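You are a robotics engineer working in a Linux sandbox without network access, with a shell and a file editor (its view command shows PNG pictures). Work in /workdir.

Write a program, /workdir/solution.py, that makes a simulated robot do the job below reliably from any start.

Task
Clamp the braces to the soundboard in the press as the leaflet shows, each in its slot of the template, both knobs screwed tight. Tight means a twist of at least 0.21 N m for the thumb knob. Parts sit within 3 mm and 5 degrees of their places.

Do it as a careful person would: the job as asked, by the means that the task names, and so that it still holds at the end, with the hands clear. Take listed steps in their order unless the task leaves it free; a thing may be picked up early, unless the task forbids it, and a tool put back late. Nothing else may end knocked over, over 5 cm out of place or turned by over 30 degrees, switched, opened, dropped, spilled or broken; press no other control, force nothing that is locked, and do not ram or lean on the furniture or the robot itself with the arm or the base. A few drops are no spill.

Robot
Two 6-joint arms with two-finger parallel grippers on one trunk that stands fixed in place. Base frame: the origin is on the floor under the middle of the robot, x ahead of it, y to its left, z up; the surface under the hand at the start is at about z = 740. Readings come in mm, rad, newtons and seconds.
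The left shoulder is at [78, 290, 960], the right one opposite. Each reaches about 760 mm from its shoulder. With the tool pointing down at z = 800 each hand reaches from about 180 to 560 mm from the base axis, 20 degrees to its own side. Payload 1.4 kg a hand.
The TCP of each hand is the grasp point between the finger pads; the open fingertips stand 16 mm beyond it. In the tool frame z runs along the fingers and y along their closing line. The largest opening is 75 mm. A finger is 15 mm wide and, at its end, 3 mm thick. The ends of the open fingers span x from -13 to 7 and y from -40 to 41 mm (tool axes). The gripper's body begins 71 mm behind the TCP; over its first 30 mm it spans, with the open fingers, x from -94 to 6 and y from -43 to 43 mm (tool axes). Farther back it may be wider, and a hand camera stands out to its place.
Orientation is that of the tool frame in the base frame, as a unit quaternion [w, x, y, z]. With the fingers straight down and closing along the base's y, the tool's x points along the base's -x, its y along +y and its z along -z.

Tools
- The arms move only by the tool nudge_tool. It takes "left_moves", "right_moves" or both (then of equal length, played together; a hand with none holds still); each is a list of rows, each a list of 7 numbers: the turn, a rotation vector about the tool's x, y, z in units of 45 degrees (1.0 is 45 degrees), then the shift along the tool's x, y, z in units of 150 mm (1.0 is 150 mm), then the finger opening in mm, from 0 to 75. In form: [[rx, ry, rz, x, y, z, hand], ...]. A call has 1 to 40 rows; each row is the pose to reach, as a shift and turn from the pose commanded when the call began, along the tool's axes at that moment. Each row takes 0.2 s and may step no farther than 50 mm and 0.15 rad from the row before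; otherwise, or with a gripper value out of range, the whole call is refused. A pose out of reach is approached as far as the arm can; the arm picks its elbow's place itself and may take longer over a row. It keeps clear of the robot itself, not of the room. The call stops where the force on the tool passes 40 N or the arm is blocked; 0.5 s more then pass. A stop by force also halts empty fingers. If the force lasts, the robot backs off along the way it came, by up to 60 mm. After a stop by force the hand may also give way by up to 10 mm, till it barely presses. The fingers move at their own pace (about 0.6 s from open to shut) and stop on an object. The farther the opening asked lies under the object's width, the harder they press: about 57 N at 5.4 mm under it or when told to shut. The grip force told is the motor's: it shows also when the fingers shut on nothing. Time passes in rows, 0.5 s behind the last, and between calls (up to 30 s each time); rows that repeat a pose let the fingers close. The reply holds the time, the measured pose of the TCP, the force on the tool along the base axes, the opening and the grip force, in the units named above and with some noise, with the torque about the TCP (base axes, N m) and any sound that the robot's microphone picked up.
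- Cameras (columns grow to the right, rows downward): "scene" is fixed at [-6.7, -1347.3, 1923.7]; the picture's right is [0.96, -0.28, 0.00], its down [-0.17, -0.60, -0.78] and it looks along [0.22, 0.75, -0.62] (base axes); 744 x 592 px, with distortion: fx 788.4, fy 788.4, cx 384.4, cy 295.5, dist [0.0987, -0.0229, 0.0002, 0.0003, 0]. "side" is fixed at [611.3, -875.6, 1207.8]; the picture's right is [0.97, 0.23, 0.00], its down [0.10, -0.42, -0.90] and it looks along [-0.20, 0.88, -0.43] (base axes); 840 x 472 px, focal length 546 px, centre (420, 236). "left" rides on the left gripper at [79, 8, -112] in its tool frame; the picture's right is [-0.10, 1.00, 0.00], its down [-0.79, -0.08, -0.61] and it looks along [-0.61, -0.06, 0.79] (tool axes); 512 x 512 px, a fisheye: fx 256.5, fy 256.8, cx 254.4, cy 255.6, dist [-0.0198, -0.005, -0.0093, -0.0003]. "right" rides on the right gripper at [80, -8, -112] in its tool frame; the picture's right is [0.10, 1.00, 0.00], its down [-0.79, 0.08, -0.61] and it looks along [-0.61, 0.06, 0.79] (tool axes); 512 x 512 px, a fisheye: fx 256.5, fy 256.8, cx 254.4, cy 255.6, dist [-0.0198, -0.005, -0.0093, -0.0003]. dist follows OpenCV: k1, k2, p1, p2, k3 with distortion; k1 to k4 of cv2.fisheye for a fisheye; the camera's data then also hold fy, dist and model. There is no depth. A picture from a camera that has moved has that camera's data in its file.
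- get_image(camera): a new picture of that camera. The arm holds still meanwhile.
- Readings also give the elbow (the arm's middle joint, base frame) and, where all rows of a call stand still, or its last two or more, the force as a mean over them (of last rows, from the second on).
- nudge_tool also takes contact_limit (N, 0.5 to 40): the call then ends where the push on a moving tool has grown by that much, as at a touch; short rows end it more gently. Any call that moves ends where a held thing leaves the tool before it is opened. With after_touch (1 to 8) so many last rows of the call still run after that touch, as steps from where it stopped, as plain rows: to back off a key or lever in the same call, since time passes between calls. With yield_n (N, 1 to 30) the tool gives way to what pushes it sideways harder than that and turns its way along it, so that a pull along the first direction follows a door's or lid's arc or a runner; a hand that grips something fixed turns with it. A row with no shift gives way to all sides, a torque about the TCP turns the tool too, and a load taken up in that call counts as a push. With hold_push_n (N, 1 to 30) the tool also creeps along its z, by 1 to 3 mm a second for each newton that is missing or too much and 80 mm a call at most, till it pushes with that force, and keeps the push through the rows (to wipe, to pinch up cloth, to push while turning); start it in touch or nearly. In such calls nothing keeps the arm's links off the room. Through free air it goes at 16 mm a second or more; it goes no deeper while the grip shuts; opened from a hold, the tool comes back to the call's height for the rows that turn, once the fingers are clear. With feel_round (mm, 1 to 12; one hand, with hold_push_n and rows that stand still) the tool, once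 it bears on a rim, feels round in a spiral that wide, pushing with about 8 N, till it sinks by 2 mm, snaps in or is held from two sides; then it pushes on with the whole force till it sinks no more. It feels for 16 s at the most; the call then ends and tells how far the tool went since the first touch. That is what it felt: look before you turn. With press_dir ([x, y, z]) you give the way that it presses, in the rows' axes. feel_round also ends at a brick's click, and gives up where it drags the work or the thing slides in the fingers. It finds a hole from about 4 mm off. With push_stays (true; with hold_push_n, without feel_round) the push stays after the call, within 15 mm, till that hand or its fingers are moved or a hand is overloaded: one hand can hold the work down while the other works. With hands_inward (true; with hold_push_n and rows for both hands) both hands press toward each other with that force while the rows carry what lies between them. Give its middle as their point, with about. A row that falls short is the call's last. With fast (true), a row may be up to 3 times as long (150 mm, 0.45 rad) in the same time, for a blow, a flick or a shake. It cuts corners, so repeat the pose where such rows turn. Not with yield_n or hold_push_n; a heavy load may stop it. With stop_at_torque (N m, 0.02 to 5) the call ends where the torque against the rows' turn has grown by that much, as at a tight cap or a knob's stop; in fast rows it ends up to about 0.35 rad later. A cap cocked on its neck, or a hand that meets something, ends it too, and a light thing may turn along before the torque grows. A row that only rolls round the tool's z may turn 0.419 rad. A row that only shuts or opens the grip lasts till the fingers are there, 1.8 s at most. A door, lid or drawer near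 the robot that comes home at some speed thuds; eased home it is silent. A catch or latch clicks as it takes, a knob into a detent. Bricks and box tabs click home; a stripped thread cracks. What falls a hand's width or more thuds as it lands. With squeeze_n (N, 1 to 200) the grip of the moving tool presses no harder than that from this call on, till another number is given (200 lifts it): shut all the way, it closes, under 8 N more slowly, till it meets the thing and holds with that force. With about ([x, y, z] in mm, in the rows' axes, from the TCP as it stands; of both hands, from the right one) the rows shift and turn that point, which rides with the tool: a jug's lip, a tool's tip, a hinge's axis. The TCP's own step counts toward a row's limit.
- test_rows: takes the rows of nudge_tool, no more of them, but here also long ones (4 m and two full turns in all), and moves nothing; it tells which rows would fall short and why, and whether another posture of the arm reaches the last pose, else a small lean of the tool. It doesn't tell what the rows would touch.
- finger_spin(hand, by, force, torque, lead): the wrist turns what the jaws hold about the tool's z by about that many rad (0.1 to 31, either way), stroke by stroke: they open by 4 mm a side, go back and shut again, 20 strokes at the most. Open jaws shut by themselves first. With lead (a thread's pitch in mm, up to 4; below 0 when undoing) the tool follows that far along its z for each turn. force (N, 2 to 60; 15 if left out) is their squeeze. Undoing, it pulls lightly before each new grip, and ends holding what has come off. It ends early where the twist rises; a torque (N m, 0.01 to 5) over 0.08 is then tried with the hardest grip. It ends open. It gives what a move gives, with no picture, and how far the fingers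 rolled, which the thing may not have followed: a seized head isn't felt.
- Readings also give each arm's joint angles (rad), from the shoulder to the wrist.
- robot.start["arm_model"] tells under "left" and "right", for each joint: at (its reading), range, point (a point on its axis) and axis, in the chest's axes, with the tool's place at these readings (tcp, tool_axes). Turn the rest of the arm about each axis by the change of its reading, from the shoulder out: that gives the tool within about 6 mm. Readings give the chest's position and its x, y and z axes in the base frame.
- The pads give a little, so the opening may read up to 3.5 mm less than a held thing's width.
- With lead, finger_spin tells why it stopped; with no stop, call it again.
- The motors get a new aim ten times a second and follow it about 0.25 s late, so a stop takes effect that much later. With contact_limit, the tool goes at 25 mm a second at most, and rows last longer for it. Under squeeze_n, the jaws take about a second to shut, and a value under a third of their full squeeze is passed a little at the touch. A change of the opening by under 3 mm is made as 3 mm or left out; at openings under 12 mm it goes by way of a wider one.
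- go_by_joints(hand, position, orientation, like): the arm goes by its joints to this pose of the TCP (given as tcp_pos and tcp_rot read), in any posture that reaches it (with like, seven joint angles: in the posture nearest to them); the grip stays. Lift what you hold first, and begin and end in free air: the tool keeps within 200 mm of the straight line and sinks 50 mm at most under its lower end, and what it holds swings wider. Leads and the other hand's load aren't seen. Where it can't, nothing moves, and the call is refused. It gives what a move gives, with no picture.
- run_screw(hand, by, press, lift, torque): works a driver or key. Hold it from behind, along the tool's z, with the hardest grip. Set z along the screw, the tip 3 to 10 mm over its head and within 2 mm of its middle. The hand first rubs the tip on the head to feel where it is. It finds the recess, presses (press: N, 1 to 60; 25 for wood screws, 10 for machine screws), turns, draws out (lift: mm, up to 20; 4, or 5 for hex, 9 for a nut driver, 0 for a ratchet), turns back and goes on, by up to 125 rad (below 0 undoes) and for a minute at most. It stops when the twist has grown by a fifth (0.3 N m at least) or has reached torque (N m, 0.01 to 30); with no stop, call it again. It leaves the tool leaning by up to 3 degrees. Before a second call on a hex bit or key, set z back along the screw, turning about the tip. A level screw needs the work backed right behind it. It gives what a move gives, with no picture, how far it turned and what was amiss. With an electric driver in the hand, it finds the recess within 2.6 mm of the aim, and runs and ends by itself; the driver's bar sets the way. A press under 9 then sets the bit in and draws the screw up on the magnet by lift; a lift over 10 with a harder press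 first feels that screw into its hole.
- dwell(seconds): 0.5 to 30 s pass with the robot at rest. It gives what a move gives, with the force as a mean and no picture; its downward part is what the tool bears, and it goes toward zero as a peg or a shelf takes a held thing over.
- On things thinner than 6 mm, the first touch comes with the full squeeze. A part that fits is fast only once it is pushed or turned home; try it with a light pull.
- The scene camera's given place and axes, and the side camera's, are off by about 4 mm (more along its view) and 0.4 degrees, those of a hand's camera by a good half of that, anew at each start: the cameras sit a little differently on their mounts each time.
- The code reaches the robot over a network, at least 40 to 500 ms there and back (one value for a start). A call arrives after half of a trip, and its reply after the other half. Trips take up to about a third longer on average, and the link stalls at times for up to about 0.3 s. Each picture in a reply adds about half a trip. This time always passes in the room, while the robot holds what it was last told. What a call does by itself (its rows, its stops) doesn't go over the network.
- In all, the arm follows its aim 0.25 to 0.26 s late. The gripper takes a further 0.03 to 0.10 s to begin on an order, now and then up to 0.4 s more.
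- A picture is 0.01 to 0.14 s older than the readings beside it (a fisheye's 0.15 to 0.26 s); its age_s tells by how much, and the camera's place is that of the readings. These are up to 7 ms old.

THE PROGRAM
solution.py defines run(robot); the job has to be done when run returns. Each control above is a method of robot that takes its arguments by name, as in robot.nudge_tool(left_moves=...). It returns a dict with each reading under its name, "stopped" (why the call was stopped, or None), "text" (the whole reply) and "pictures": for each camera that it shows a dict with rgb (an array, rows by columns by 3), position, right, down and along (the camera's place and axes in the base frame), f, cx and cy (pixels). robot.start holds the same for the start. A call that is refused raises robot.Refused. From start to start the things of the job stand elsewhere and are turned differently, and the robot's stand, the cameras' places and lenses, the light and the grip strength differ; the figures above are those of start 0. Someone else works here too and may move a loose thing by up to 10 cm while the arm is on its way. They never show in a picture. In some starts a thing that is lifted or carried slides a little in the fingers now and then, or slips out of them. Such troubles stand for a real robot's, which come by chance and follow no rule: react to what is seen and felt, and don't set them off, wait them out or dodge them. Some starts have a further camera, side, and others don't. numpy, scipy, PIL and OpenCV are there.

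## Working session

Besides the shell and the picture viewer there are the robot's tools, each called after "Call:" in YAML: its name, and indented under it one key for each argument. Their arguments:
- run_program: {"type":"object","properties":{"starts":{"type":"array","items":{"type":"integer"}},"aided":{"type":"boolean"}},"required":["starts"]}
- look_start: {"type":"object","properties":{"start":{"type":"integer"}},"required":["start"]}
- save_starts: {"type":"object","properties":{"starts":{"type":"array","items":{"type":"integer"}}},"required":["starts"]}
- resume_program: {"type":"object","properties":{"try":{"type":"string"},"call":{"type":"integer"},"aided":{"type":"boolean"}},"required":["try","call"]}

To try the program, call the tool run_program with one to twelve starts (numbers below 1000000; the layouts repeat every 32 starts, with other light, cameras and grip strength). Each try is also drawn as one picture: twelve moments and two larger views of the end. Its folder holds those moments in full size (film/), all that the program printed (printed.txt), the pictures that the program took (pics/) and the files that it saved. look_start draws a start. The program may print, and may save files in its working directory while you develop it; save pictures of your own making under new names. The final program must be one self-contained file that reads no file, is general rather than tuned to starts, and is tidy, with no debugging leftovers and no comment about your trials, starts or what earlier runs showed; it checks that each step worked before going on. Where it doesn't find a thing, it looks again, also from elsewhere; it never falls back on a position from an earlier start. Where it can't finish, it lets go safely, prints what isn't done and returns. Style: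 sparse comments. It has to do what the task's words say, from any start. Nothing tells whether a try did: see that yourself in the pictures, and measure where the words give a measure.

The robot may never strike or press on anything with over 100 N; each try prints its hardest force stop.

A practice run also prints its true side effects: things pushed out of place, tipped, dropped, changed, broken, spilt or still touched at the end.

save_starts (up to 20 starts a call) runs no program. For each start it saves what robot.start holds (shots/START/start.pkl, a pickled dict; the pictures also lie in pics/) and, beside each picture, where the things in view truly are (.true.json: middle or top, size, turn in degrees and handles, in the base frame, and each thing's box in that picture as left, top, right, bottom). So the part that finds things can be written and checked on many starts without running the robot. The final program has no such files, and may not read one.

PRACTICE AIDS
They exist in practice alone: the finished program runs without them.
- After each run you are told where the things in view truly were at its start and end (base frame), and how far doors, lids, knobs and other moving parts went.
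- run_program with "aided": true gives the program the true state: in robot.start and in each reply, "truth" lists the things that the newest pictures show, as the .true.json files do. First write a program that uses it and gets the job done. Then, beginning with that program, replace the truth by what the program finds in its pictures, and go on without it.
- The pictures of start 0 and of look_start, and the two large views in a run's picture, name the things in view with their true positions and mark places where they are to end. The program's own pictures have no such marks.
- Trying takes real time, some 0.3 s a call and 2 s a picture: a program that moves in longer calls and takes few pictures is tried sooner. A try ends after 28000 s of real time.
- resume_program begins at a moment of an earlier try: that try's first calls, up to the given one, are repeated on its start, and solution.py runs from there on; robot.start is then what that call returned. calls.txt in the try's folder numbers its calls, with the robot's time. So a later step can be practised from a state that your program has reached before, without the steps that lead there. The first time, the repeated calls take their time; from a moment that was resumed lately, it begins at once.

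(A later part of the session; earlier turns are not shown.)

```bash
cd /workdir; cat src/f_bench.py src/g_plan.py
```

```text
# The bench

class Thing:
    def __init__(self, shape, X, trust=1.0):
        self.shape, self.X, self.origin, self.trust = shape, X, X, trust

    def top(self):
        return self.X[2, 3] + self.shape.top

    def boxes(self):
        B = self.shape.boxes
        centres = apply(self.X, np.c_[B[:, :2], B[:, 4]])
        return np.c_[centres[:, :2], np.full(len(B), yaw_of(self.X)), B[:, 2:4], centres[:, 2]]


MAP_X, MAP_Y = np.arange(200, 900, 4.0), np.arange(-700, 700, 4.0)
PLINTH = np.array([[0, 0, 0, 183, 438, 890], [60, 300, 0, 75, 75, 1050], [60, -300, 0, 75, 75, 1050]])


def clearance(points, boxes, floor=TABLE):
    """The least distance of points from the floor and from upright boxes (x, y, yaw, half length, half width, top)."""
    d = points[:, None, :2] - boxes[:, :2]
    c, s = np.cos(boxes[:, 2]), np.sin(boxes[:, 2])
    outside = np.stack([np.abs(d[..., 0] * c + d[..., 1] * s) - boxes[:, 3], np.abs(d[..., 1] * c - d[..., 0] * s) - boxes[:, 4], points[:, 2:] - boxes[:, 5]])
    gap = np.linalg.norm(np.maximum(outside, 0), axis=0) + np.minimum(outside.max(0), 0)
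    return min(gap.min(initial=1e3), points[:, 2].min() - floor)


def hand_points(opening):
    return np.vstack(finger_lumps(opening) + BODY + [CAMERA])


def bearing(hand, point):
    return np.arctan2(point[1] - SHOULDER[hand][1], point[0] - SHOULDER[hand][0])


class Bench:
    """What is known of the table, and how the arms get about and look at it."""

    def __init__(self, robot):
        self.arms = {hand: Arm(robot, hand) for hand in SIDE}
        self.things, self.stack, self.views, self.rests, self.press, self.busy = [], [], [], {}, None, None
        self.models = [arm.model for arm in self.arms.values()]
        self.mat = np.zeros((len(MAP_Y), len(MAP_X)), bool)

    def boxes(self, but=()):
        return np.vstack([PLINTH] + [t.boxes() for t in self.things if t not in but])

    def leaflet(self):
        """Boxes round the upper and the lower half of the leaflet, which leans back behind the press."""
        x, y = self.press.X[:2, 3] if self.press else (485, 0)
        free = MAP_Y[self.mat[:, np.abs(MAP_X - x - 215).argmin()]] - y
        right, left = free[free < -90].max(initial=-305), free[free > 90].min(initial=305)
        return np.array([[x + ahead, y + (left + right) / 2, 0, 110, (left - right) / 2 + 35, TABLE + top] for ahead, top in ((290, 265), (225, 130))])

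    def find_holder(self):
        """Notes the holder, a broad patch on the mat."""
        broad = cv2.morphologyEx(np.uint8(~self.mat), cv2.MORPH_OPEN, np.ones((13, 13), np.uint8))
        for (x, y), (w, h), angle in map(cv2.minAreaRect, cv2.findContours(broad, cv2.RETR_LIST, cv2.CHAIN_APPROX_SIMPLE)[0]):
            if 60 < max(w, h) < 85 and min(w, h) < 28 and x > 25:
                self.things.append(Thing(HOLDER, flat(MAP_X[0] + 4 * x, MAP_Y[0] + 4 * y, TABLE, (angle + 90 * (h > w)) * DEG)))

    def forget(self, *things):
        self.things = [t for t in self.things if t not in things]

    def arm(self, hand):
        """The arm that is to work now; the other one makes room."""
        if self.busy not in (None, hand):
            self.park(self.arms[self.busy])
        self.busy = hand
        return self.arms[hand]

    def nearer(self, point):
        return self.arm('left' if point[1] > 0 else 'right')

    def park(self, arm):
        side = SIDE[arm.hand]
        self.travel(arm, arm.model.solve(pose(pointing(side * 45 * DEG), (270, side * 510, 940))))

    def travel(self, arm, q, pace=1.0):
        """Goes to joint angles by a way that is high enough."""
        points, boxes, floor = hand_points(arm.opening), self.boxes(), TABLE + (35 if self.press else 80)
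        if arm.held:
            points = np.vstack([points, apply(arm.held.X, arm.held.shape.points)])
        if arm.held and arm.held.shape is CAUL:
            boxes = np.vstack([boxes, self.leaflet()])

        def above(q, lift):
            return arm.model.solve(shift(z=lift) @ arm.model.tool(q)) if lift else q

        def room(q):
            return clearance(apply(arm.model.tool(q), points), boxes, floor)

        ends = [next((above(end, lift) for lift in range(0, 160, 10) if room(above(end, lift)) > 22), end) for end in (arm.q, q)]
        for lift in range(0, 290 if arm.held else 150, 20):
            a, b = above(ends[0], lift), above(ends[1], lift)
            if min(room(between) for between in np.linspace(a, b, 3 + int(np.abs(a - b).max() / .08))) > 18:
                break
        path, last = [], arm.q
        for q in (ends[0], a, b, ends[1], q):
            if np.abs(q - last).max() > 1e-4:
                way = np.sign(q - last) * (np.abs(q - last) > .5 * DEG)
                path.append(arm.led(q, way))
                last = q
        arm.send(path + path[-1:] * 2 + [arm.led(last)], pace)

    def view(self, arm, point, far=330.0, tilt=0.0, turn=0.0, lean=0.0):
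        """Takes a picture of a point from that far off; angles in degrees from the arm's own direction."""
        shunned = np.vstack([PLINTH, self.leaflet()[0]])

        def flaw(T):
            q, spare = joints(arm.hand, T)
            return max(0, 10 - spare) + max(0, q[3] - Q_MAX[3]) / DEG + max(0, 25 - clearance(apply(T, hand_points(75)), shunned))

        turns = [pointing(bearing(arm.hand, point), angle * DEG, lean * DEG) @ rz(-turn * DEG) for angle in [*np.arange(tilt, 50, 5), -10, -20]]
        poses = [pose(R, point - R @ (MOUNT[arm.hand][:3, 3] + far * np.array([-.17, 0, .985]))) for R in turns]
        arm.opening = 75.0
        self.travel(arm, arm.model.solve(min(poses, key=flaw)))
        return arm.look()

    def glance(self, point, far=290.0, turn=0.0):
        return self.view(self.nearer(point), np.r_[point[:2], TABLE + 8], far, 0, turn)

    def learn(self, pic, fit, z=None):
        self.views.append((pic.hand, pic.q, fit, z))
        self.press.X = calibrate({hand: arm.model for hand, arm in self.arms.items()}, self.views, self.press.X)
        self.arms[pic.hand].place_camera(pic)
        fit.X = pic.T @ fit.C

    def find(self, arm, shape, z, cue, places):
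        for place in places:
            pic = self.view(arm, np.array([*place, z]), 350, 10)
            fit = search(pic, shape, z, cue)
            if fit:
                return pic, fit
        raise Trouble(f'the {shape.name} is not to be seen')

    def find_press(self):
        """Finds the press, and calibrates both arms on views of it."""
        for arm in self.arms.values():
            arm.anchor()
            self.park(arm)
        for hand, side in SIDE.items():
            arm = self.arm(hand)
            places = [(x, y * side) for y in (30, 200, -130) for x in (520, 400, 620)]
            pic, fit = self.find(arm, PRESS, TABLE + 24, wooden, ([self.press.X[:2, 3]] if self.press else []) + places)
            if not self.press:
                self.press = Thing(PRESS, levelled(fit.X, TABLE + 24))
                self.things.append(self.press)
            self.learn(pic, fit)
            for far, tilt, turn, lean, y in ((270, 5, -65, 0, 0), (240, 25, -25, 18, -30), (250, 0, 0, 0, 80), (240, 30, 30, -18, 0), (270, 5, 65, 0, 30)):
                pic = self.view(arm, self.press.X[:3, 3] + [0, y * side, 0], far, tilt, turn, lean)
                fit = fit_at(pic, PRESS.edges, self.press.X, on_table(1, .3))
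                if fit.share > .7 and fit.good > 150:
                    self.learn(pic, fit)

    def uncovered(self, pic, things, grow=2):
        arm = self.arms[pic.hand]
        for thing in things:
            C = inv(arm.model.eye()) @ thing.X if thing is arm.held else inv(pic.T) @ thing.X
            pic = pic.without(pic.shadow(thing.shape.lumps, C, grow))
        return pic

    def loose(self, name=None):
        return [t for t in self.things if t.shape in SMALL and t not in self.stack and name in (None, t.shape.name)]

    def scan(self, pic):
        """Notes the free mat and the small parts in a picture; gives those that it shows best so far."""
        masks = stuff(pic)
        self.mat |= pic.without(1 - masks['mat']).ortho(shift(z=TABLE), MAP_X, MAP_Y)[1]
        pic = self.uncovered(pic, [t for t in self.things if t not in self.loose()], 3)
        found = []
        for fit in find_small(pic, masks):
            thing = Thing(fit.shape, fit.X, fit.merit - np.linalg.norm(fit.C[:3, 3]) / 2500)
            rivals = [t for t in self.loose() if apart(t.X, thing.X) < 22]
            if all(t.trust < thing.trust for t in rivals):
                self.forget(*rivals)
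                self.things.append(thing)
                found.append(thing)
        return found

    def resting(self, pic, patch):
        """Level pose, length and width of a patch, followed down the line of sight till it rests on something."""
        boxes = self.boxes(self.loose())
        for z in np.arange(TABLE + 44, TABLE - 1, -1):
            X, length, width = moments(pic, cv2.findNonZero(patch), z + 6)
            if sum(clearance(apply(X, [(x * length, 0, -6)]), boxes) < .5 for x in np.linspace(-.45, .45, 7)) > 1:
                break
        return levelled(X, z), length, width

    def spots(self, thing):
        """Poses where a thing could be put down: a plate on its rest or crosswise on the press, a small part on the free mat."""
        shape, spots = thing.shape, []
        rim = lifted(resample(shape.outline, 15)[0], 0)
        if shape in self.rests:
            spots = [self.rests[shape].X @ flat(x, 0, REST.top, yaw * DEG) for x in (0, -30, -55) for yaw in (0, 20, -20)]
            spots = [X for X in spots if clearance(apply(X, rim), self.press.boxes()) > 6]
        if shape is TEMPLATE:
            spots += [self.press.X @ flat(0, 25, BOARD.top, yaw * DEG) for yaw in (-50, -70, -90)]
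        if shape in SMALL:
            room, boxes = cv2.distanceTransform(self.mat.astype(np.uint8), cv2.DIST_L2, 5) * 4, self.boxes([thing])
            for x, y, yaw in itertools.product(MAP_X[15:110:8], MAP_Y[25:-25:8], np.arange(0, 60 if shape is KNOB else 360, 20) * DEG):
                P = apply(flat(x, y, TABLE + 5, yaw), rim)
                if room[tuple(((P[:, 1::-1] - (MAP_Y[0], MAP_X[0])) // 4).astype(int).T)].min() > 21 and clearance(P, boxes, 0) > 21:
                    spots.append(flat(x, y, TABLE, yaw))
        return spots


# Grasps

class Grasp:
    """A tool pose G in a thing's frame, with the fingertips over a point and down to the height low.

    The hand comes in at A, which leans about the thing's length where the arm would not reach otherwise.
    The fingers open to span + slack, and may shut to as much as span + play.
    """

    def __init__(self, point, low, heading, tilt, span, slack, cost=0.0, lean=0.0, play=3.0):
        R = pointing(heading, tilt * DEG)
        p = np.array([*point, 0.0]) - R @ [2, 0, 14]
        p[2] = low - min((R @ [x, 0, 16])[2] for x in (-3, 7))
        self.G, self.span, self.opening, self.tilt, self.play = pose(R, p), span, min(75.0, span + slack), tilt, play
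        self.A = shift(z=low) @ pose(rx(lean * DEG)) @ shift(z=-low) @ self.G
        self.low, self.proud, self.sink = low, max(0.0, .8 - low), 2.5 * (abs(lean) > 20)
        self.cost = cost + (tilt / (38 if tilt > 0 else 18)) ** 2 + (lean / 12) ** 2


def pinches(point, closing, span, low, slack, cost=0.0, tilts=range(-20, 51, 5), **options):
    return [Grasp(point, low, closing + way * 90 * DEG, tilt, span, slack, cost, **options) for way in (1, -1) for tilt in tilts]


def board_grasps(low):
    """From the sound hole to the outline, where the two edges are near enough to parallel."""
    centre, grasps = SOUND_HOLE.mean(0), []
    out = resample(guitar(), .5)[0] - centre
    for angle, cost in ((20, .3), (30, .2), (40, 0), (50, .3), (100, .1), (105, .1)):
        far = np.linalg.norm(out[np.abs(np.arctan2(out[:, 1], out[:, 0]) - angle * DEG).argmin()])
        for a in (angle * DEG, -angle * DEG):
            grasps += pinches(centre + rz(a)[:2, 0] * (far + 22.9) / 2, a, far - 22.9, low, 9, cost + 9 * (low > 0), range(-20, 51 - 15 * (low > 0), 5))
    return grasps


def template_grasps():
    grasps = pinches((49, 0), 0, 67.6, .8, 7, .3) + pinches((19.4, 0), 0, 8.4, .8, 7, .8)
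    for side in (1, -1):
        grasps += pinches((46, side * 41.5), 90 * DEG, 37, .8, 14, .5)
        grasps += [g for x, cost in ((-25, .3), (-45, .7), (-62, 1.4)) for g in pinches((x, side * 32.7), 90 * DEG, 55.8, -2, 7, cost)]
    return grasps


def far_grasps(length, width, height):
    """Rough grasps that only serve to bring a wooden part nearer."""
    grasps, tilts = [], (0, 15, 30, 40, 48, 52)
    for x, lean in itertools.product((0, length / 2 - 8, 8 - length / 2), range(-40, 41, 8)):
        s, c = np.sin(abs(lean) * DEG), np.cos(lean * DEG)
        low = max(height / 6, 1 + (width / 2 + 10) * s)
        if (height - low) * c - width / 2 * s > 2.4:  # the upper finger gets past the top
            grasps += pinches((x, 0), 90 * DEG, width, low, 14, 2 + (x / 50) ** 2, tilts, lean=lean)
    for way, low, skew, tilt in itertools.product((1, -1), (4, 7), (0, 12, -12), range(46, 55, 2)):
        if length + abs(skew) < 70 and low < height / 2:
            grasps.append(Grasp((0, way * (3 - width / 2 + abs(skew) / 4)), low, (way * 90 + skew) * DEG, tilt, length + abs(skew) / 10, 14, 2 + low / 4))
    return grasps


def wood_grasps(shape):
    """The grasps that are fit for the work, and those that will do for moving the part."""
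    length, width = np.ptp(shape.outline, axis=0).tolist()
    xs, short, thin, lying = np.linspace(-1, 1, 5) * (length / 2 - 14), length < 70, width < 8, shape.top < 10
    low, rough = 1.5 if lying else 8.5, far_grasps(length, width, shape.top)
    sides = [g for x in xs for g in pinches((x, 0), 90 * DEG, width, low, 14, (x / 30) ** 2)]
    ends = pinches((0, 0), 0, length, low, 14, .2 if length < 50 else .6) * short
    if lying:
        offered = [Grasp((way * (length / 2 - 7), 0), low, (1 - way) * 90 * DEG, tilt, width, 14) for way in (1, -1) for tilt in range(0, 21, 5)]
        return offered, sides + ends + rough
    for grasp in sides + ends:
        grasp.cost += (grasp.tilt / (30 if grasp.span < 8 else 42)) ** 4
    return [g for g in sides if g.tilt <= 40 or not thin] + ends, rough


def stray_grasps(length):
    """Wide pinches for a brace that lies anyhow, as deep as its surroundings allow."""
    grasps = pinches((0, 0), 0, length, 1.5, 14, 4.0, play=10) * (length < 70)
    for x, low, slack, lean in itertools.product((0, -.25, .25, -.42, .42), (1.5, -6, -13), (16, 24, 32), (0, -20, 20)):
        cost = 12 * x * x + (low + 13) / 12 + (40 / slack) ** 2
        grasps += pinches((x * length, 0), 90 * DEG, 8, low, slack, cost, (-15, 0, 15, 30, 45), lean=lean, play=10)
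    return grasps


BOARD.rough, TEMPLATE.grasps = board_grasps(.5), template_grasps()
for board_grasp in board_grasps(-6.5):
    hides_press = board_grasp.span < 35 and board_grasp.G[0, 2] > .2  # by the waist, with the camera low over the wide end
    (BOARD.rough if hides_press else BOARD.grasps).append(board_grasp)
CAUL.grasps = [g for x in (-70, -45, -20, 0, 20, 45, 70) for g in pinches((x, 0), 90 * DEG, 22, 14, 20, (x / 35) ** 2)]
KNOB.grasps = [g for a in range(0, 180, 15) for t in range(-20, 51, 5) for g in pinches((0, 0), a * DEG, 30, 6, 18, (t / 46) ** 6, [t])]
KNOB.rough = [g for a in range(0, 180, 10) for g in pinches((0, 0), a * DEG, 30, 8, 18, 2, (52, 54))]
for wood in [*UPRIGHT.values(), *LYING.values()]:
    wood.grasps, wood.rough = wood_grasps(wood)


def strain(model, T):
    """How awkward tool poses (any leading axes) are for an arm; infinite where it cannot take them."""
    q, spare = joints(model.hand, inv(model.base()) @ T)
    q = q - model.terms(np.array([0, .9, 1.0, .8, 1.57, 0])) @ model.par[6:-6]
    room = np.delete(np.minimum(q - Q_MIN, Q_MAX - q), 2, -1).min(-1) / DEG
    cost = (38 / (np.maximum(spare, 0) + 10)) ** 2 + (7 / (np.maximum(room, 0) + 2)) ** 2
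    return np.where((spare > 3) & (room > 2) & (q[..., 2] < 2.8), cost, np.inf)


def hand_clear(T, opening, boxes, camera_gap=12):
    parts = (np.vstack(finger_lumps(opening)), .4), (np.vstack(BODY), 6), (CAMERA, camera_gap)
    return all(clearance(apply(T, points), boxes) > gap for points, gap in parts)


class Move:
    """One hand takes a thing by a grasp and puts it down at a pose."""

    def __init__(self, cost, hand, grasp, to):
        self.cost, self.hand, self.grasp, self.to = cost, hand, grasp, to


def efforts(models, grasps, poses, rise=25.0, taking=False):
    """The strain of coming down by rise, by arm, pose of the thing and grasp."""
    T = np.array(poses)[:, None] @ np.array([g.A if taking else g.G for g in grasps]).reshape(-1, 4, 4)
    return np.array([np.maximum(strain(model, T), strain(model, shift(z=rise) @ T)) for model in models])


def takeable(models, grasps, X, boxes):
    """Those of the grasps that an arm can take at X, and the strain for each arm."""
    X = shift(z=max(0, TABLE - X[2, 3])) @ X
    strains = efforts(models, grasps, [X], taking=True)
    keep = [k for k, g in enumerate(grasps) if np.isfinite(strains[..., k]).any() and hand_clear(X @ g.A, g.opening, boxes, 5)]
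    return [grasps[k] for k in keep], strains[..., keep]


def placing(models, grasps, taking, targets, boxes, rise=25.0, care=.5):
    """The easiest move to one of the targets, given the strain of taking the thing by each grasp; None if there is none."""
    costs = care * (efforts(models, grasps, targets, rise) + [g.cost for g in grasps]) + .5 * taking
    for index in np.argsort(costs, axis=None)[:600]:
        m, t, g = np.unravel_index(index, costs.shape)
        grasp = grasps[g]
        if np.isfinite(costs[m, t, g]) and hand_clear(shift(z=grasp.proud) @ targets[t] @ grasp.G, min(grasp.opening, grasp.span + 7), boxes):
            return Move(costs[m, t, g], models[m].hand, grasp, targets[t])
    return None


def best_move(models, grasps, X, targets, boxes, rise=25.0, care=.5):
    return placing(models, *takeable(models, grasps, X, boxes), targets, boxes, rise, care)


def best_detour(models, shape, X, spots, targets, boxes, rise):
    """The first of two moves that lead to a target by way of one of the spots, with the cost of both."""
    early, taking = takeable(models, shape.grasps + shape.rough, X, boxes)
    first = .5 * ([g.cost for g in early] + taking + efforts(models, early, spots)).min((0, 2), initial=np.inf)
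    ending = [g.cost for g in shape.grasps] + efforts(models, shape.grasps, targets, rise).min(1, keepdims=True)
    second = (ending + .5 * efforts(models, shape.grasps, spots)).min((0, 2), initial=50)
    moves = []
    for s in np.argsort(first + second)[:300]:
        there = len(moves) < 10 and placing(models, early, taking, [spots[s]], boxes)
        if there:
            on = best_move(models, shape.grasps, spots[s], targets, boxes, rise, 1.0)
            there.cost += on.cost if on else 50
            moves.append(there)
    return min(moves, key=lambda m: m.cost, default=None)


def drawn(press, hand, distance):
    """Where the press stands once the stud on this hand's side has come that much nearer."""
    pivot = min(apply(press, HOLES), key=lambda stud: SIDE[hand] * stud[1])
    return flat(*pivot, SIDE[hand] * distance / (2 * STUD)) @ shift(*-pivot) @ press


def best_stroke(model, caul, part, boxes, fixed, middle):
    """The grasp and the poses by which the caul's long edge best sweeps a far part nearer, and where the part then lies."""
    def way_left(X):
        far = [apart(T, shift(*SHOULDER[model.hand])) for T in (X, part.X)]
        return max(0, far[0] - 610) if far[0] < far[1] - 15 and abs(X[1, 3] - middle) < 570 else np.inf

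    grasps, taking = takeable([model], [g for g in CAUL.grasps if g.tilt >= 25], caul.X, boxes)
    nose_down = pose(ry(2.5 * DEG)) @ shift(-160) @ flat(yaw=np.pi * (SIDE[model.hand] * caul.X[1, 0] > 0))
    points, options, low = apply(part.X, part.shape.points), [], TABLE + HOLDER.top
    flats, boxes, fixed = boxes[boxes[:, 5] <= low], boxes[boxes[:, 5] > low], fixed[fixed[:, 5] > low]
    for side, skew, nose, radius in itertools.product((1, -1), range(-20, 61, 10), (70, 100), (160, 280, 700)):
        frame = flat(*part.X[:2, 3], TABLE, bearing(model.hand, part.X[:3, 3]) + side * skew * DEG)
        pivot = frame @ shift(-radius, side * ((side * apply(inv(frame), points)[:, 1]).min() - 15))
        swings = [pivot @ flat(yaw=side * way / radius) @ inv(pivot) for way in range(0, 260, 15)]
        poses = [swing @ pivot @ shift(radius + nose, -side * 50) @ nose_down for swing in swings]
        ends = [swing @ part.X for swing in swings[:1] + swings[:-1]]
        swept = [np.vstack([apply(X, CAUL.points), apply(swing, points)]) for X, swing in zip(poses, swings)]
        bumps = [np.inf if clearance(P, fixed if k else np.vstack([fixed, boxes]), 0) < 8 else 12 * (clearance(P, boxes, 0) < 8) for k, P in enumerate(swept)]
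        drag = np.cumsum([2.5 * (clearance(P, flats, 0) < 4) for P in swept])
        costs = np.maximum.accumulate(efforts([model], grasps, poses)[0] + np.c_[bumps]) + np.c_[drag] + taking[0] + [g.cost for g in grasps]
        options += [(cost + way_left(ends[k]) / 3, grasps[g], poses[:k + 1], ends[k]) for (k, g), cost in np.ndenumerate(costs) if np.isfinite(cost)]
    for cost, grasp, poses, end in sorted(options, key=lambda o: o[0]):
        if np.isfinite(cost) and all(hand_clear(X @ grasp.G, grasp.span, fixed, 5) for X in poses):
            return grasp, poses, end
    raise Trouble(f'the {part.shape.name} cannot be reached')


def best_sweep(models, seat, boxes):
    """The hand, the grasp and the two end headings of the handiest stroke that turns a knob on this seat."""
    options = []
    for model, tilt in itertools.product(models, range(10, 51, 5)):
        grasp = Grasp((0, 0), 4.5, 0, tilt, 30, 14)
        headings = bearing(model.hand, seat) + np.arange(-90, 91, 10) * DEG
        T = np.array([flat(*seat, heading) @ grasp.G for heading in headings])
        costs = np.maximum(strain(model, T), strain(model, shift(z=20) @ T))
        costs[[not (np.isfinite(c) and hand_clear(shift(z=-2) @ t, grasp.opening, boxes)) for c, t in zip(costs, T)]] = np.inf
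        for a, b in itertools.combinations(range(len(headings)), 2):
            options.append((costs[a:b + 1].max() / 2 + 30 / (b - a) + (tilt / 38) ** 2, model.hand, grasp, headings[b], headings[a]))
    cost, *sweep = min(options, key=lambda o: o[0])
    if not np.isfinite(cost):
        raise Trouble('the knob cannot be reached')
    return sweep
```

```bash
cd /workdir; cat src/h_hands.py
```

```text
# Taking and putting

class Hands(Bench):
    """Takes things up and puts them down. A held thing's X is its pose in the tool's frame."""

    def on_press(self, X):
        return X[2, 3] > TABLE + 15 and (np.abs((inv(self.press.X) @ X)[:2, 3]) < (170, 100)).all()

    def exposed(self, shape, X):
        """The edges of a shape at X that a slot of the template does not hide."""
        if shape.name in SIZES and self.on_press(X):
            return shape.edges[apply(inv(self.press.X) @ X, shape.edges.P)[:, 2] > BOARD.top + TEMPLATE.top + 1].coloured((0, 0, 0))
        return shape.edges

    def sight(self, arm, thing):
        small, edges = thing.shape in SMALL, self.exposed(thing.shape, thing.X)
        pic = self.uncovered(arm.look(), [t for t in self.things if t is not thing and t.top() > thing.top() - 1])
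        fit = fit_at(pic, edges, thing.X, on_table(1.5, 1, .3 if small else .6))
        if small and fit.share < .85:
            nearby = itertools.product((0, 10, -10), (0, 6, -6), (0, 9, -9))
            others = [fit_at(pic, edges, thing.X @ flat(x, y, 0, yaw * DEG), on_table(1.5, 2)) for x, y, yaw in nearby]
            fit = max([fit] + [f for f in others if f.share > max(.7, fit.share + .1)], key=lambda f: f.share)
        if fit.share < .45 or fit.good < 20:
            raise Trouble(f'the {thing.shape.name} is not where it was')
        thing.X = fit.X
        return pic, fit

    def seize(self, arm, thing, grasp):
        """Comes down on a thing and shuts the fingers; tells whether they hold it."""
        goal, tip = thing.X @ grasp.A, shift(z=12)
        over = thing.X @ shift(z=thing.shape.top - grasp.low + 4) @ grasp.A
        arm.opening = grasp.opening
        arm.follow(arm.line(over), .4)
        arm.settle(over, 1.0, (.4, .4, .5, 1, 1, .3))
        arm.follow(arm.line(goal), .25)
        arm.settle(goal, 1.1, tries=3)
        for extra in (0, 1, 2.5, 4) * (arm.stretched() or grasp.sink > 0):  # far out, only the shoulder sets the height well
            high = (arm.tool() @ tip - goal @ tip)[2, 3] + grasp.sink
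            if high > 2:
                arm.follow([arm.dipped(arm.q, high + extra)], .2, False)
        miss = untwist(inv(arm.tool() @ tip) @ goal @ tip)
        arm.grip(0, squeeze_n=thing.shape.squeeze)
        if not -4.5 < arm.width - grasp.span < grasp.play:
            arm.grip(grasp.opening)
            return False
        self.forget(thing)
        arm.held, thing.grasp, thing.felt = thing, grasp, False
        thing.X = tip @ twist(miss * [0, 1, 0, 1, 0, 1]) @ inv(grasp.G @ tip)
        return True

    def take(self, arm, thing, grasp, lift=55):
        small = thing.shape in SMALL
        arm.opening = min(75.0, grasp.opening + 25 * small)
        self.travel(arm, arm.model.solve(thing.X @ shift(z=30 + small * max(10, grasp.tilt)) @ grasp.A))
        self.sight(arm, thing)
        if not self.seize(arm, thing, grasp):
            raise Trouble(f'the fingers missed the {thing.shape.name}')
        if lift:
            arm.rise(lift, .3)
        self.feel(arm, arm.look(), spread(np.array([.3, .3, .5]), .9) if small else spread(2, 1.5))

    def feel(self, arm, pic, doubt):
        """Finds how the held thing sits in the fingers, where it may have slid down; doubt is about the fingertips, in the tool's axes."""
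        thing, eye, small = arm.held, arm.model.eye(), arm.held.shape in SMALL
        if not arm.holds():
            raise Trouble(f'the {thing.shape.name} slipped out of the fingers')
        if thing.shape is CAUL:  # its handle lies flat between the pads
            doubt = doubt * np.array([.1, 1, .1, 1, .1, 1]) ** 2
        edges, doubt = thing.shape.edges.coloured((0, 0, 0)), carried(doubt, inv(thing.X) @ shift(z=12))
        if small:  # too little of it shows to tell its distance
            ray = np.r_[0, 0, 0, unit((inv(thing.X) @ eye)[:3, 3])]
            across = np.eye(6) - .9 * np.outer(ray, ray)
            doubt = across @ doubt @ across
        down = -arm.tool()[2, :3] * [1, 0, 1]

        def slid(drop, swing=0):
            return Fit(pic, edges, inv(eye) @ pose(ry(swing * DEG), down * drop + 12 * UP) @ shift(z=-12) @ thing.X, doubt)

        fits = [slid(drop) for drop in (0, 2, 4, 6)]
        if not small and max(f.share for f in fits) < .8:
            fits += [slid(drop, swing) for swing in (5, -5, 10, -10, 15, -15) for drop in (0, 4)]
            fits += [Fit(pic, edges, max(fits, key=lambda f: f.share).C @ shift(x), doubt) for x in (-3.5, 3.5)]
        if not small and max(f.share for f in fits) < .6:
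            wide = carried(spread(5, 3), inv(thing.X) @ shift(z=12))
            fits += [Fit(pic, edges, Fit(pic, thing.shape.edges, f.C, wide).C, doubt) for f in fits[:16:2]]
        best = max(fits, key=lambda f: f.share)
        if not small and best.share < .45:
            raise Trouble(f'the {thing.shape.name} is not seen in the fingers')
        if best.share > (max(.72, fits[0].share + .3) if small else fits[0].share + .06):
            thing.X = eye @ best.C
        elif not (small and thing.felt):
            thing.X = eye @ fits[0].C
        thing.felt = True

    def put(self, arm, X):
        goal = X @ inv(arm.held.X)
        self.travel(arm, arm.model.solve(shift(z=14) @ goal))
        arm.settle(shift(z=7) @ goal, 1.2)
        arm.follow(arm.line(shift(z=-1) @ goal), .2, False)
        self.let_go(arm, X, 10)

    def let_go(self, arm, X, slack):
        arm.relax()
        thing, arm.held = arm.held, None
        thing.X = X
        self.things.append(thing)
        arm.grip(max(arm.width + 4, min(thing.grasp.opening, thing.grasp.span + slack)))
        arm.rise(40)

    def misfit(self, arm, entry, keys, hover):
        """How far two key points of the held thing would miss their entry when dipped by the shoulder, with the derivative."""
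        P, J, turn = arm.motion(apply(arm.held.X, keys))
        error = apply(entry, keys) - P
        arc = J[:, :2, 1] / J[:, 2:, 1]
        along, across = entry[:2, 0], entry[:2, 1]
        roll = rvec(entry[:3, :3] @ (arm.tool() @ arm.held.X)[:3, :3].T) @ entry[:3, 0]
        table = np.concatenate([(error + UP * hover)[..., None], J], 2)
        side = np.concatenate([error[:, :2, None], J[:, :2]], 2) - arc[..., None] * np.concatenate([error[:, 2:, None], J[:, 2:]], 2)
        rows = np.vstack([along @ side.mean(0), across @ side, .2 * table[:, 2].mean(0), .15 * (table[0, 2] - table[1, 2]), .12 / DEG * np.r_[roll, entry[:3, 0] @ turn]])
        rows[3:, 0] -= np.clip(rows[3:, 0], -.2, .2)
        return rows[:, 0], rows[:, 1:]

    def base_in(self, pic, base, cover=(), doubt=.5):
        """The pose of the press or of the template, as this picture has it; the uppermost plate on it helps."""
        parts = []
        for layer in [base] + [t for t in self.stack if t.shape in LANDMARKS and t is not base][-1:]:
            edges = LANDMARKS[layer.shape].raised(layer.X[2, 3] - base.X[2, 3])
            clear = self.uncovered(pic, [t for t in self.stack if t.top() > layer.top() + 1])
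            parts.append(edges[locate(clear, edges, inv(pic.T) @ base.X)[0]])
        pic, edges = self.uncovered(pic, cover), sum(parts[1:], parts[0])
        if cover and len(locate(pic, edges, inv(pic.T) @ base.X)[0]) < 12:  # hidden by what the hand holds
            return base.X
        fit = fit_at(pic, edges, base.X, on_table(doubt, .4 * doubt))
        if fit.share < .75:
            wide = max((fit_at(pic, edges, base.X, spread(move / 4, move)) for move in (2, 4, 8)), key=lambda f: f.share)
            fit = wide if wide.share > fit.share + .08 else fit
        if fit.share < .4:
            raise Trouble(f'the {base.shape.name} is not where it was')
        return fit.X

    def move_press(self, X):
        move = X @ inv(self.press.X)
        for thing in [self.press, *self.stack]:
            thing.X = move @ thing.X

    def track_press(self, arm):
        """Finds the press anew, with all that is on it, in case it has slid."""
        pic = self.view(arm, self.press.X[:3, 3], 330, 10)
        self.move_press(levelled(self.base_in(pic, self.press, doubt=9), self.press.X[2, 3]))

    def draw_press(self, distance):
        """Draws one end of the press towards the robot by its stud."""
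        arm = self.nearer(self.press.X[:3, 3])
        stud = max(HOLES, key=lambda hole: SIDE[arm.hand] * apply(self.press.X, hole)[1])
        grasps, strains = takeable([arm.model], pinches(stud[:2], 0, 8, 22, 14), self.press.X, self.boxes())
        if not grasps:
            raise Trouble('the press cannot be reached')
        grasp = grasps[np.argmin(strains.ravel() + [g.cost for g in grasps])]
        arm.opening = grasp.opening
        self.travel(arm, arm.model.solve(shift(z=35) @ self.press.X @ grasp.G))
        start = self.base_in(arm.look(), self.press) @ grasp.G
        arm.follow(arm.line(start), .25)
        arm.settle(start, 1.5, tries=2)
        arm.grip(0, squeeze_n=30)
        for lag in (0, 10, 20, 30):
            if start[0, 3] - arm.tool()[0, 3] < distance - 4:
                arm.follow(arm.line(shift(-distance - lag) @ start), .2, False)
        arm.relax()
        arm.grip(grasp.opening)
        self.move_press(drawn(self.press.X, arm.hand, start[0, 3] - arm.tool()[0, 3]))
        arm.rise(35)
        self.track_press(arm)

    def over(self, arm, base, doubt=.7):
        """Looks at the held thing and the thing under it; gives the latter's pose."""
        small = arm.held.shape in SMALL
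        pic = self.uncovered(arm.look(), [t for t in self.stack if small and t.shape in SMALL])
        self.feel(arm, pic, spread(.2, .4) if small else spread(doubt, doubt))
        return self.base_in(pic, base, [arm.held])

    def offsets(self, arm, seat, keys):
        """How far key points of the held thing are from where they would be on the seat, in its axes."""
        return apply(inv(seat) @ arm.tool() @ arm.held.X, keys) - keys

    def align(self, arm, base, mouth, keys):
        """Hovers so that a dip takes the held thing's key points to mouth, in the base's frame; gives the base's pose."""
        for look in range(4):
            seen = self.over(arm, base)
            if look == 3 or np.linalg.norm(self.misfit(arm, seen @ mouth, keys, 4)[0]) < .75:
                return seen
            arm.mend(lambda: self.misfit(arm, seen @ mouth, keys, 4), .45, 7)

    def onto_studs(self, arm, place):
        """Dips the held plate onto the studs' tips; gives the press's pose once both holes are on."""
        def look():
            press = self.over(arm, self.press, 1.5)
            return press, self.offsets(arm, press @ mouth, HOLES)

        mouth, aim, width = levelled(place, STUD_TOP), np.zeros(2), arm.width
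        nearer = {BOARD: min(1.1, (arm.held.grasp.tilt / 40) ** 2), TEMPLATE: .4, CAUL: 0}[arm.held.shape]  # a bright plate seems so much nearer
        self.travel(arm, arm.model.solve(self.press.X @ shift(z=9) @ mouth @ inv(arm.held.X)))
        for along, aside in np.add([(0, 0), (0, 0), (0, .8), (0, -.8), (0, 0), (2, 0), (-2, 0), (0, 1.5), (0, -1.5), (0, 0)], (0, nearer)):
            press = self.align(arm, self.press, mouth @ shift(*aim + (along, aside)), HOLES)
            arm.follow([arm.dipped(arm.q, self.offsets(arm, press @ mouth, HOLES)[:, 2].mean() + 7)], .2, False)
            press, holes = look()
            if holes[:, 2].min() > -2.5:
                aim = np.clip(aim - .5 * np.clip(holes[:, :2].mean(0) - (along, aside), -2, 2), -2, 2)
                self.rub(arm, press @ mouth, [(4, aside, 0), (-4, aside, 0)], -3)
                press, holes = look()
            if holes[:, 2].min() < -2.5 and holes[:, 2].max() > -1.7:  # one hole is on: swing about it
                on = holes[:, 2].argmin()
                turns = np.array([1, -1, 1.6, -1.6]) * DEG * np.sign(holes[1 - on, 1] * HOLES[on, 0])
                self.rub(arm, press @ mouth, [(holes[on, 0], -HOLES[on, 0] * a, a) for a in turns], holes[:, 2].mean() - 4)
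                press, holes = look()
            if holes[:, 2].max() < -1.7 and np.abs(holes[:, :2]).max() < 5:
                return press
            arm.follow([arm.dipped(arm.q, holes[:, 2].min() - 4.5)], .2, False)
            if arm.width < width - 1:
                break
        raise Trouble(f'the {arm.held.shape.name} does not go onto the studs')

    def slide_down(self, arm, place, press):
        """Lowers a plate along the studs, working it to and fro where their shanks begin, and lets it go."""
        def way(*stops):
            return [arm.model.solve(press @ shift(*stop) @ inv(arm.held.X)) for stop in stops]

        turn, z = levelled(place, 0), place[2, 3] + arm.held.grasp.proud
        press = press @ turn
        arm.follow(arm.line(press @ shift(z=SHANK_TOP - 4.5) @ inv(arm.held.X), 8), .2, False)
        for angle in (0, 0, .5, -.5, 0, 1, -1, 0, 1.5, 0):
            press = self.over(arm, self.press, 1.5) @ turn
            holes = self.offsets(arm, press, HOLES)
            caught = holes[:, 2] > SHANK_TOP - 2.2
            if not caught.any():
                break
            swing = -6.5 * rz(angle)[:2, :2] @ unit(holes[caught, :2].mean(0) + 1e-3)
            arm.follow(way(*[(*(swing * s), SHANK_TOP - 2 - k / 3) for k, s in enumerate((0, .5, 1, 0, -.5, -1, 0, .5, 1, 0))]), .2, False)
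        if z < SHANK_TOP - 8:
            arm.follow(arm.line(press @ shift(z=z) @ inv(arm.held.X), 8), .2, False)
        self.let_go(arm, self.press.X @ place, 9)

    def rub(self, arm, seat, offsets, enough):
        """Strokes the held thing to these offsets (x, y, yaw) from its seat, bearing down lightly, till it is low enough."""
        for x, y, yaw in offsets:
            now = inv(seat) @ arm.tool() @ arm.held.X
            if now[2, 3] < enough:
                return True
            stops = np.linspace([*now[:3, 3] - 2 * UP, yaw_of(now) if yaw else 0], [x, y, now[2, 3] - 4, yaw], 5)
            arm.follow([arm.model.solve(seat @ flat(*stop) @ inv(arm.held.X)) for stop in stops], .2, False)
        return (inv(seat) @ arm.tool() @ arm.held.X)[2, 3] < enough

    def sound(self, arm, base, beside):
        """Sets the held brace down beside its slot; the touch tells where its foot is in the fingers."""
        thing = arm.held
        level = self.over(arm, base) @ beside
        arm.settle(shift(z=4) @ level @ inv(thing.X), 1.2, tries=3)
        arm.follow([arm.dipped(arm.q, self.offsets(arm, level, thing.shape.ends)[:, 2].mean() + 7)], .2, False)
        height = self.offsets(arm, self.over(arm, base) @ beside, thing.shape.ends)[:, 2].min()
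        up, ray = arm.tool()[2, :3], unit(thing.X[:3, 3] - arm.model.eye()[:3, 3])
        way = ray * (ray @ up) + .5 * up
        thing.X = shift(*-height * way / (way @ up)) @ thing.X
        arm.follow([arm.dipped(arm.q, -5)], .2, False)

    def insert(self, arm, base, place, depth):
        """Works the held small part down by depth to its place in the base's frame."""
        thing, knob, askew = arm.held, arm.held.shape is KNOB, False
        mouth, aside = shift(z=depth) @ place, unit(thing.grasp.G[:3, 1] * [1, 1, 0])
        ahead = np.cross(aside, UP)
        self.travel(arm, arm.model.solve(base.X @ shift(z=9) @ mouth @ inv(thing.X)))
        for k, trial in enumerate((0, 0, .9, -.9, 1.6, -1.6)):
            if not knob and k % 2 == 0:
                self.sound(arm, base, mouth @ shift(y=6 * np.sign(apply(inv(place), (0, 60, 0))[1])))
            seat = self.align(arm, base, mouth @ shift(*aside * trial), thing.shape.ends) @ place
            arm.follow([arm.dipped(arm.q, self.offsets(arm, seat, thing.shape.ends)[:, 2].mean() - depth + 5)], .2, False)
            if self.rub(arm, seat, np.outer([-5, 4, -8, 7], ahead) + aside * trial, 4.8):
                down = self.rub(arm, seat, [4 * (a * ahead + b * aside) for a, b in ((0, 1), (0, -1), (1, 0), (-1, 0), (1, 1), (-1, -1), (0, 0))], .6)
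                x, y, z = self.offsets(arm, self.over(arm, base) @ place, thing.shape.ends).mean(0)
                if (z < 5 and np.hypot(x, y) < 3) if knob else z < 2.6:
                    return
                askew = z < 5 if knob else not down  # it does not sit in the fingers as it seems to
            arm.follow(arm.line(seat @ shift(z=depth + 5) @ inv(thing.X)), .2, False)
            if knob and self.offsets(arm, seat, thing.shape.ends)[:, 2].mean() < 4:  # the thread holds it
                return
            if askew:
                break
        raise Trouble(f'the {thing.shape.name} does not go in')

    def oversee(self, arm, base, point, far, tilt, lean=0.0, cover=()):
        """A picture of a point on the press, with the camera's place taken from the base that it shows."""
        pic = self.view(arm, point, far, tilt, 0, lean)
        pic.T = base.X @ inv(self.base_in(pic, base, cover)) @ pic.T
        return pic

    def proud(self, arm, thing, base, place, levels=(0,)):
        """Looks how far a thing that has been let go stands above its place; either end may have stuck at one of the levels."""
        seat, half, small, brace = base.X @ place, thing.shape.ends[0, 0], thing.shape in SMALL, thing.shape.name in SIZES
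        edges = self.exposed(thing.shape, seat).coloured((0, 0, 0))
        doubt = spread(np.array([1, .7 / half / DEG, .4]), np.array([.5, .5, .6 if brace else 1.2]))
        starts = [seat @ pose(ry((b - a) / 2 / half), (0, 0, (a + b) / 2)) for a, b in itertools.product(levels, repeat=2)]
        for tilt, lean in ((20, 0), (30, 12), (15, -12)):
            pic = self.oversee(arm, base, seat[:3, 3] + 7 * UP, 215 if small else 280, tilt, lean, [thing])
            pic = self.uncovered(pic, [t for t in self.stack if brace and t.shape in SMALL])
            fits = [Fit(pic, edges, inv(pic.T) @ X, doubt) for X in starts]
            fit = max(fits, key=lambda f: f.good * f.share * (1.2 if f is fits[0] else 1))
            if fit.share > (.78 if brace else .55):
                thing.X = pic.T @ fit.C
                return apply(inv(seat) @ thing.X, thing.shape.ends)[:, 2].max()
        raise Trouble(f'the {thing.shape.name} is not at its place')

    def turn_knob(self, arm, seat, grasp, start, end, step, idle):
        """One stroke of the hand about a stud; gives the highest twist. idle collects the twists of a knob that runs freely."""
        def arc(a, b):
            return [arm.model.solve(flat(*seat, h) @ grasp.G) for h in np.linspace(a, b, 2 + int(abs(b - a) / (14.5 * DEG)))[1:]]

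        heading, most = start, 0.0
        while heading > end + 1e-3 and most < TIGHT:
            goal = max(end, heading - (step if most < .1 else 4 * DEG))
            aims = arm.leading(arc(heading, goal))[0]
            arm.send(aims[:1] + aims[1::2] + aims[-1:] * 3)
            heading, reading = goal, arm.twist_about(seat)
            most = max(most, reading - np.median(idle))
            if most < .1:
                idle.append(reading)
        arm.relax()
        arm.grip(grasp.opening)
        if most < TIGHT:
            aims = arm.leading(arc(heading, start))[0]
            arm.send(aims[:1] + aims[1::2] + aims[-1:])
        return most
```

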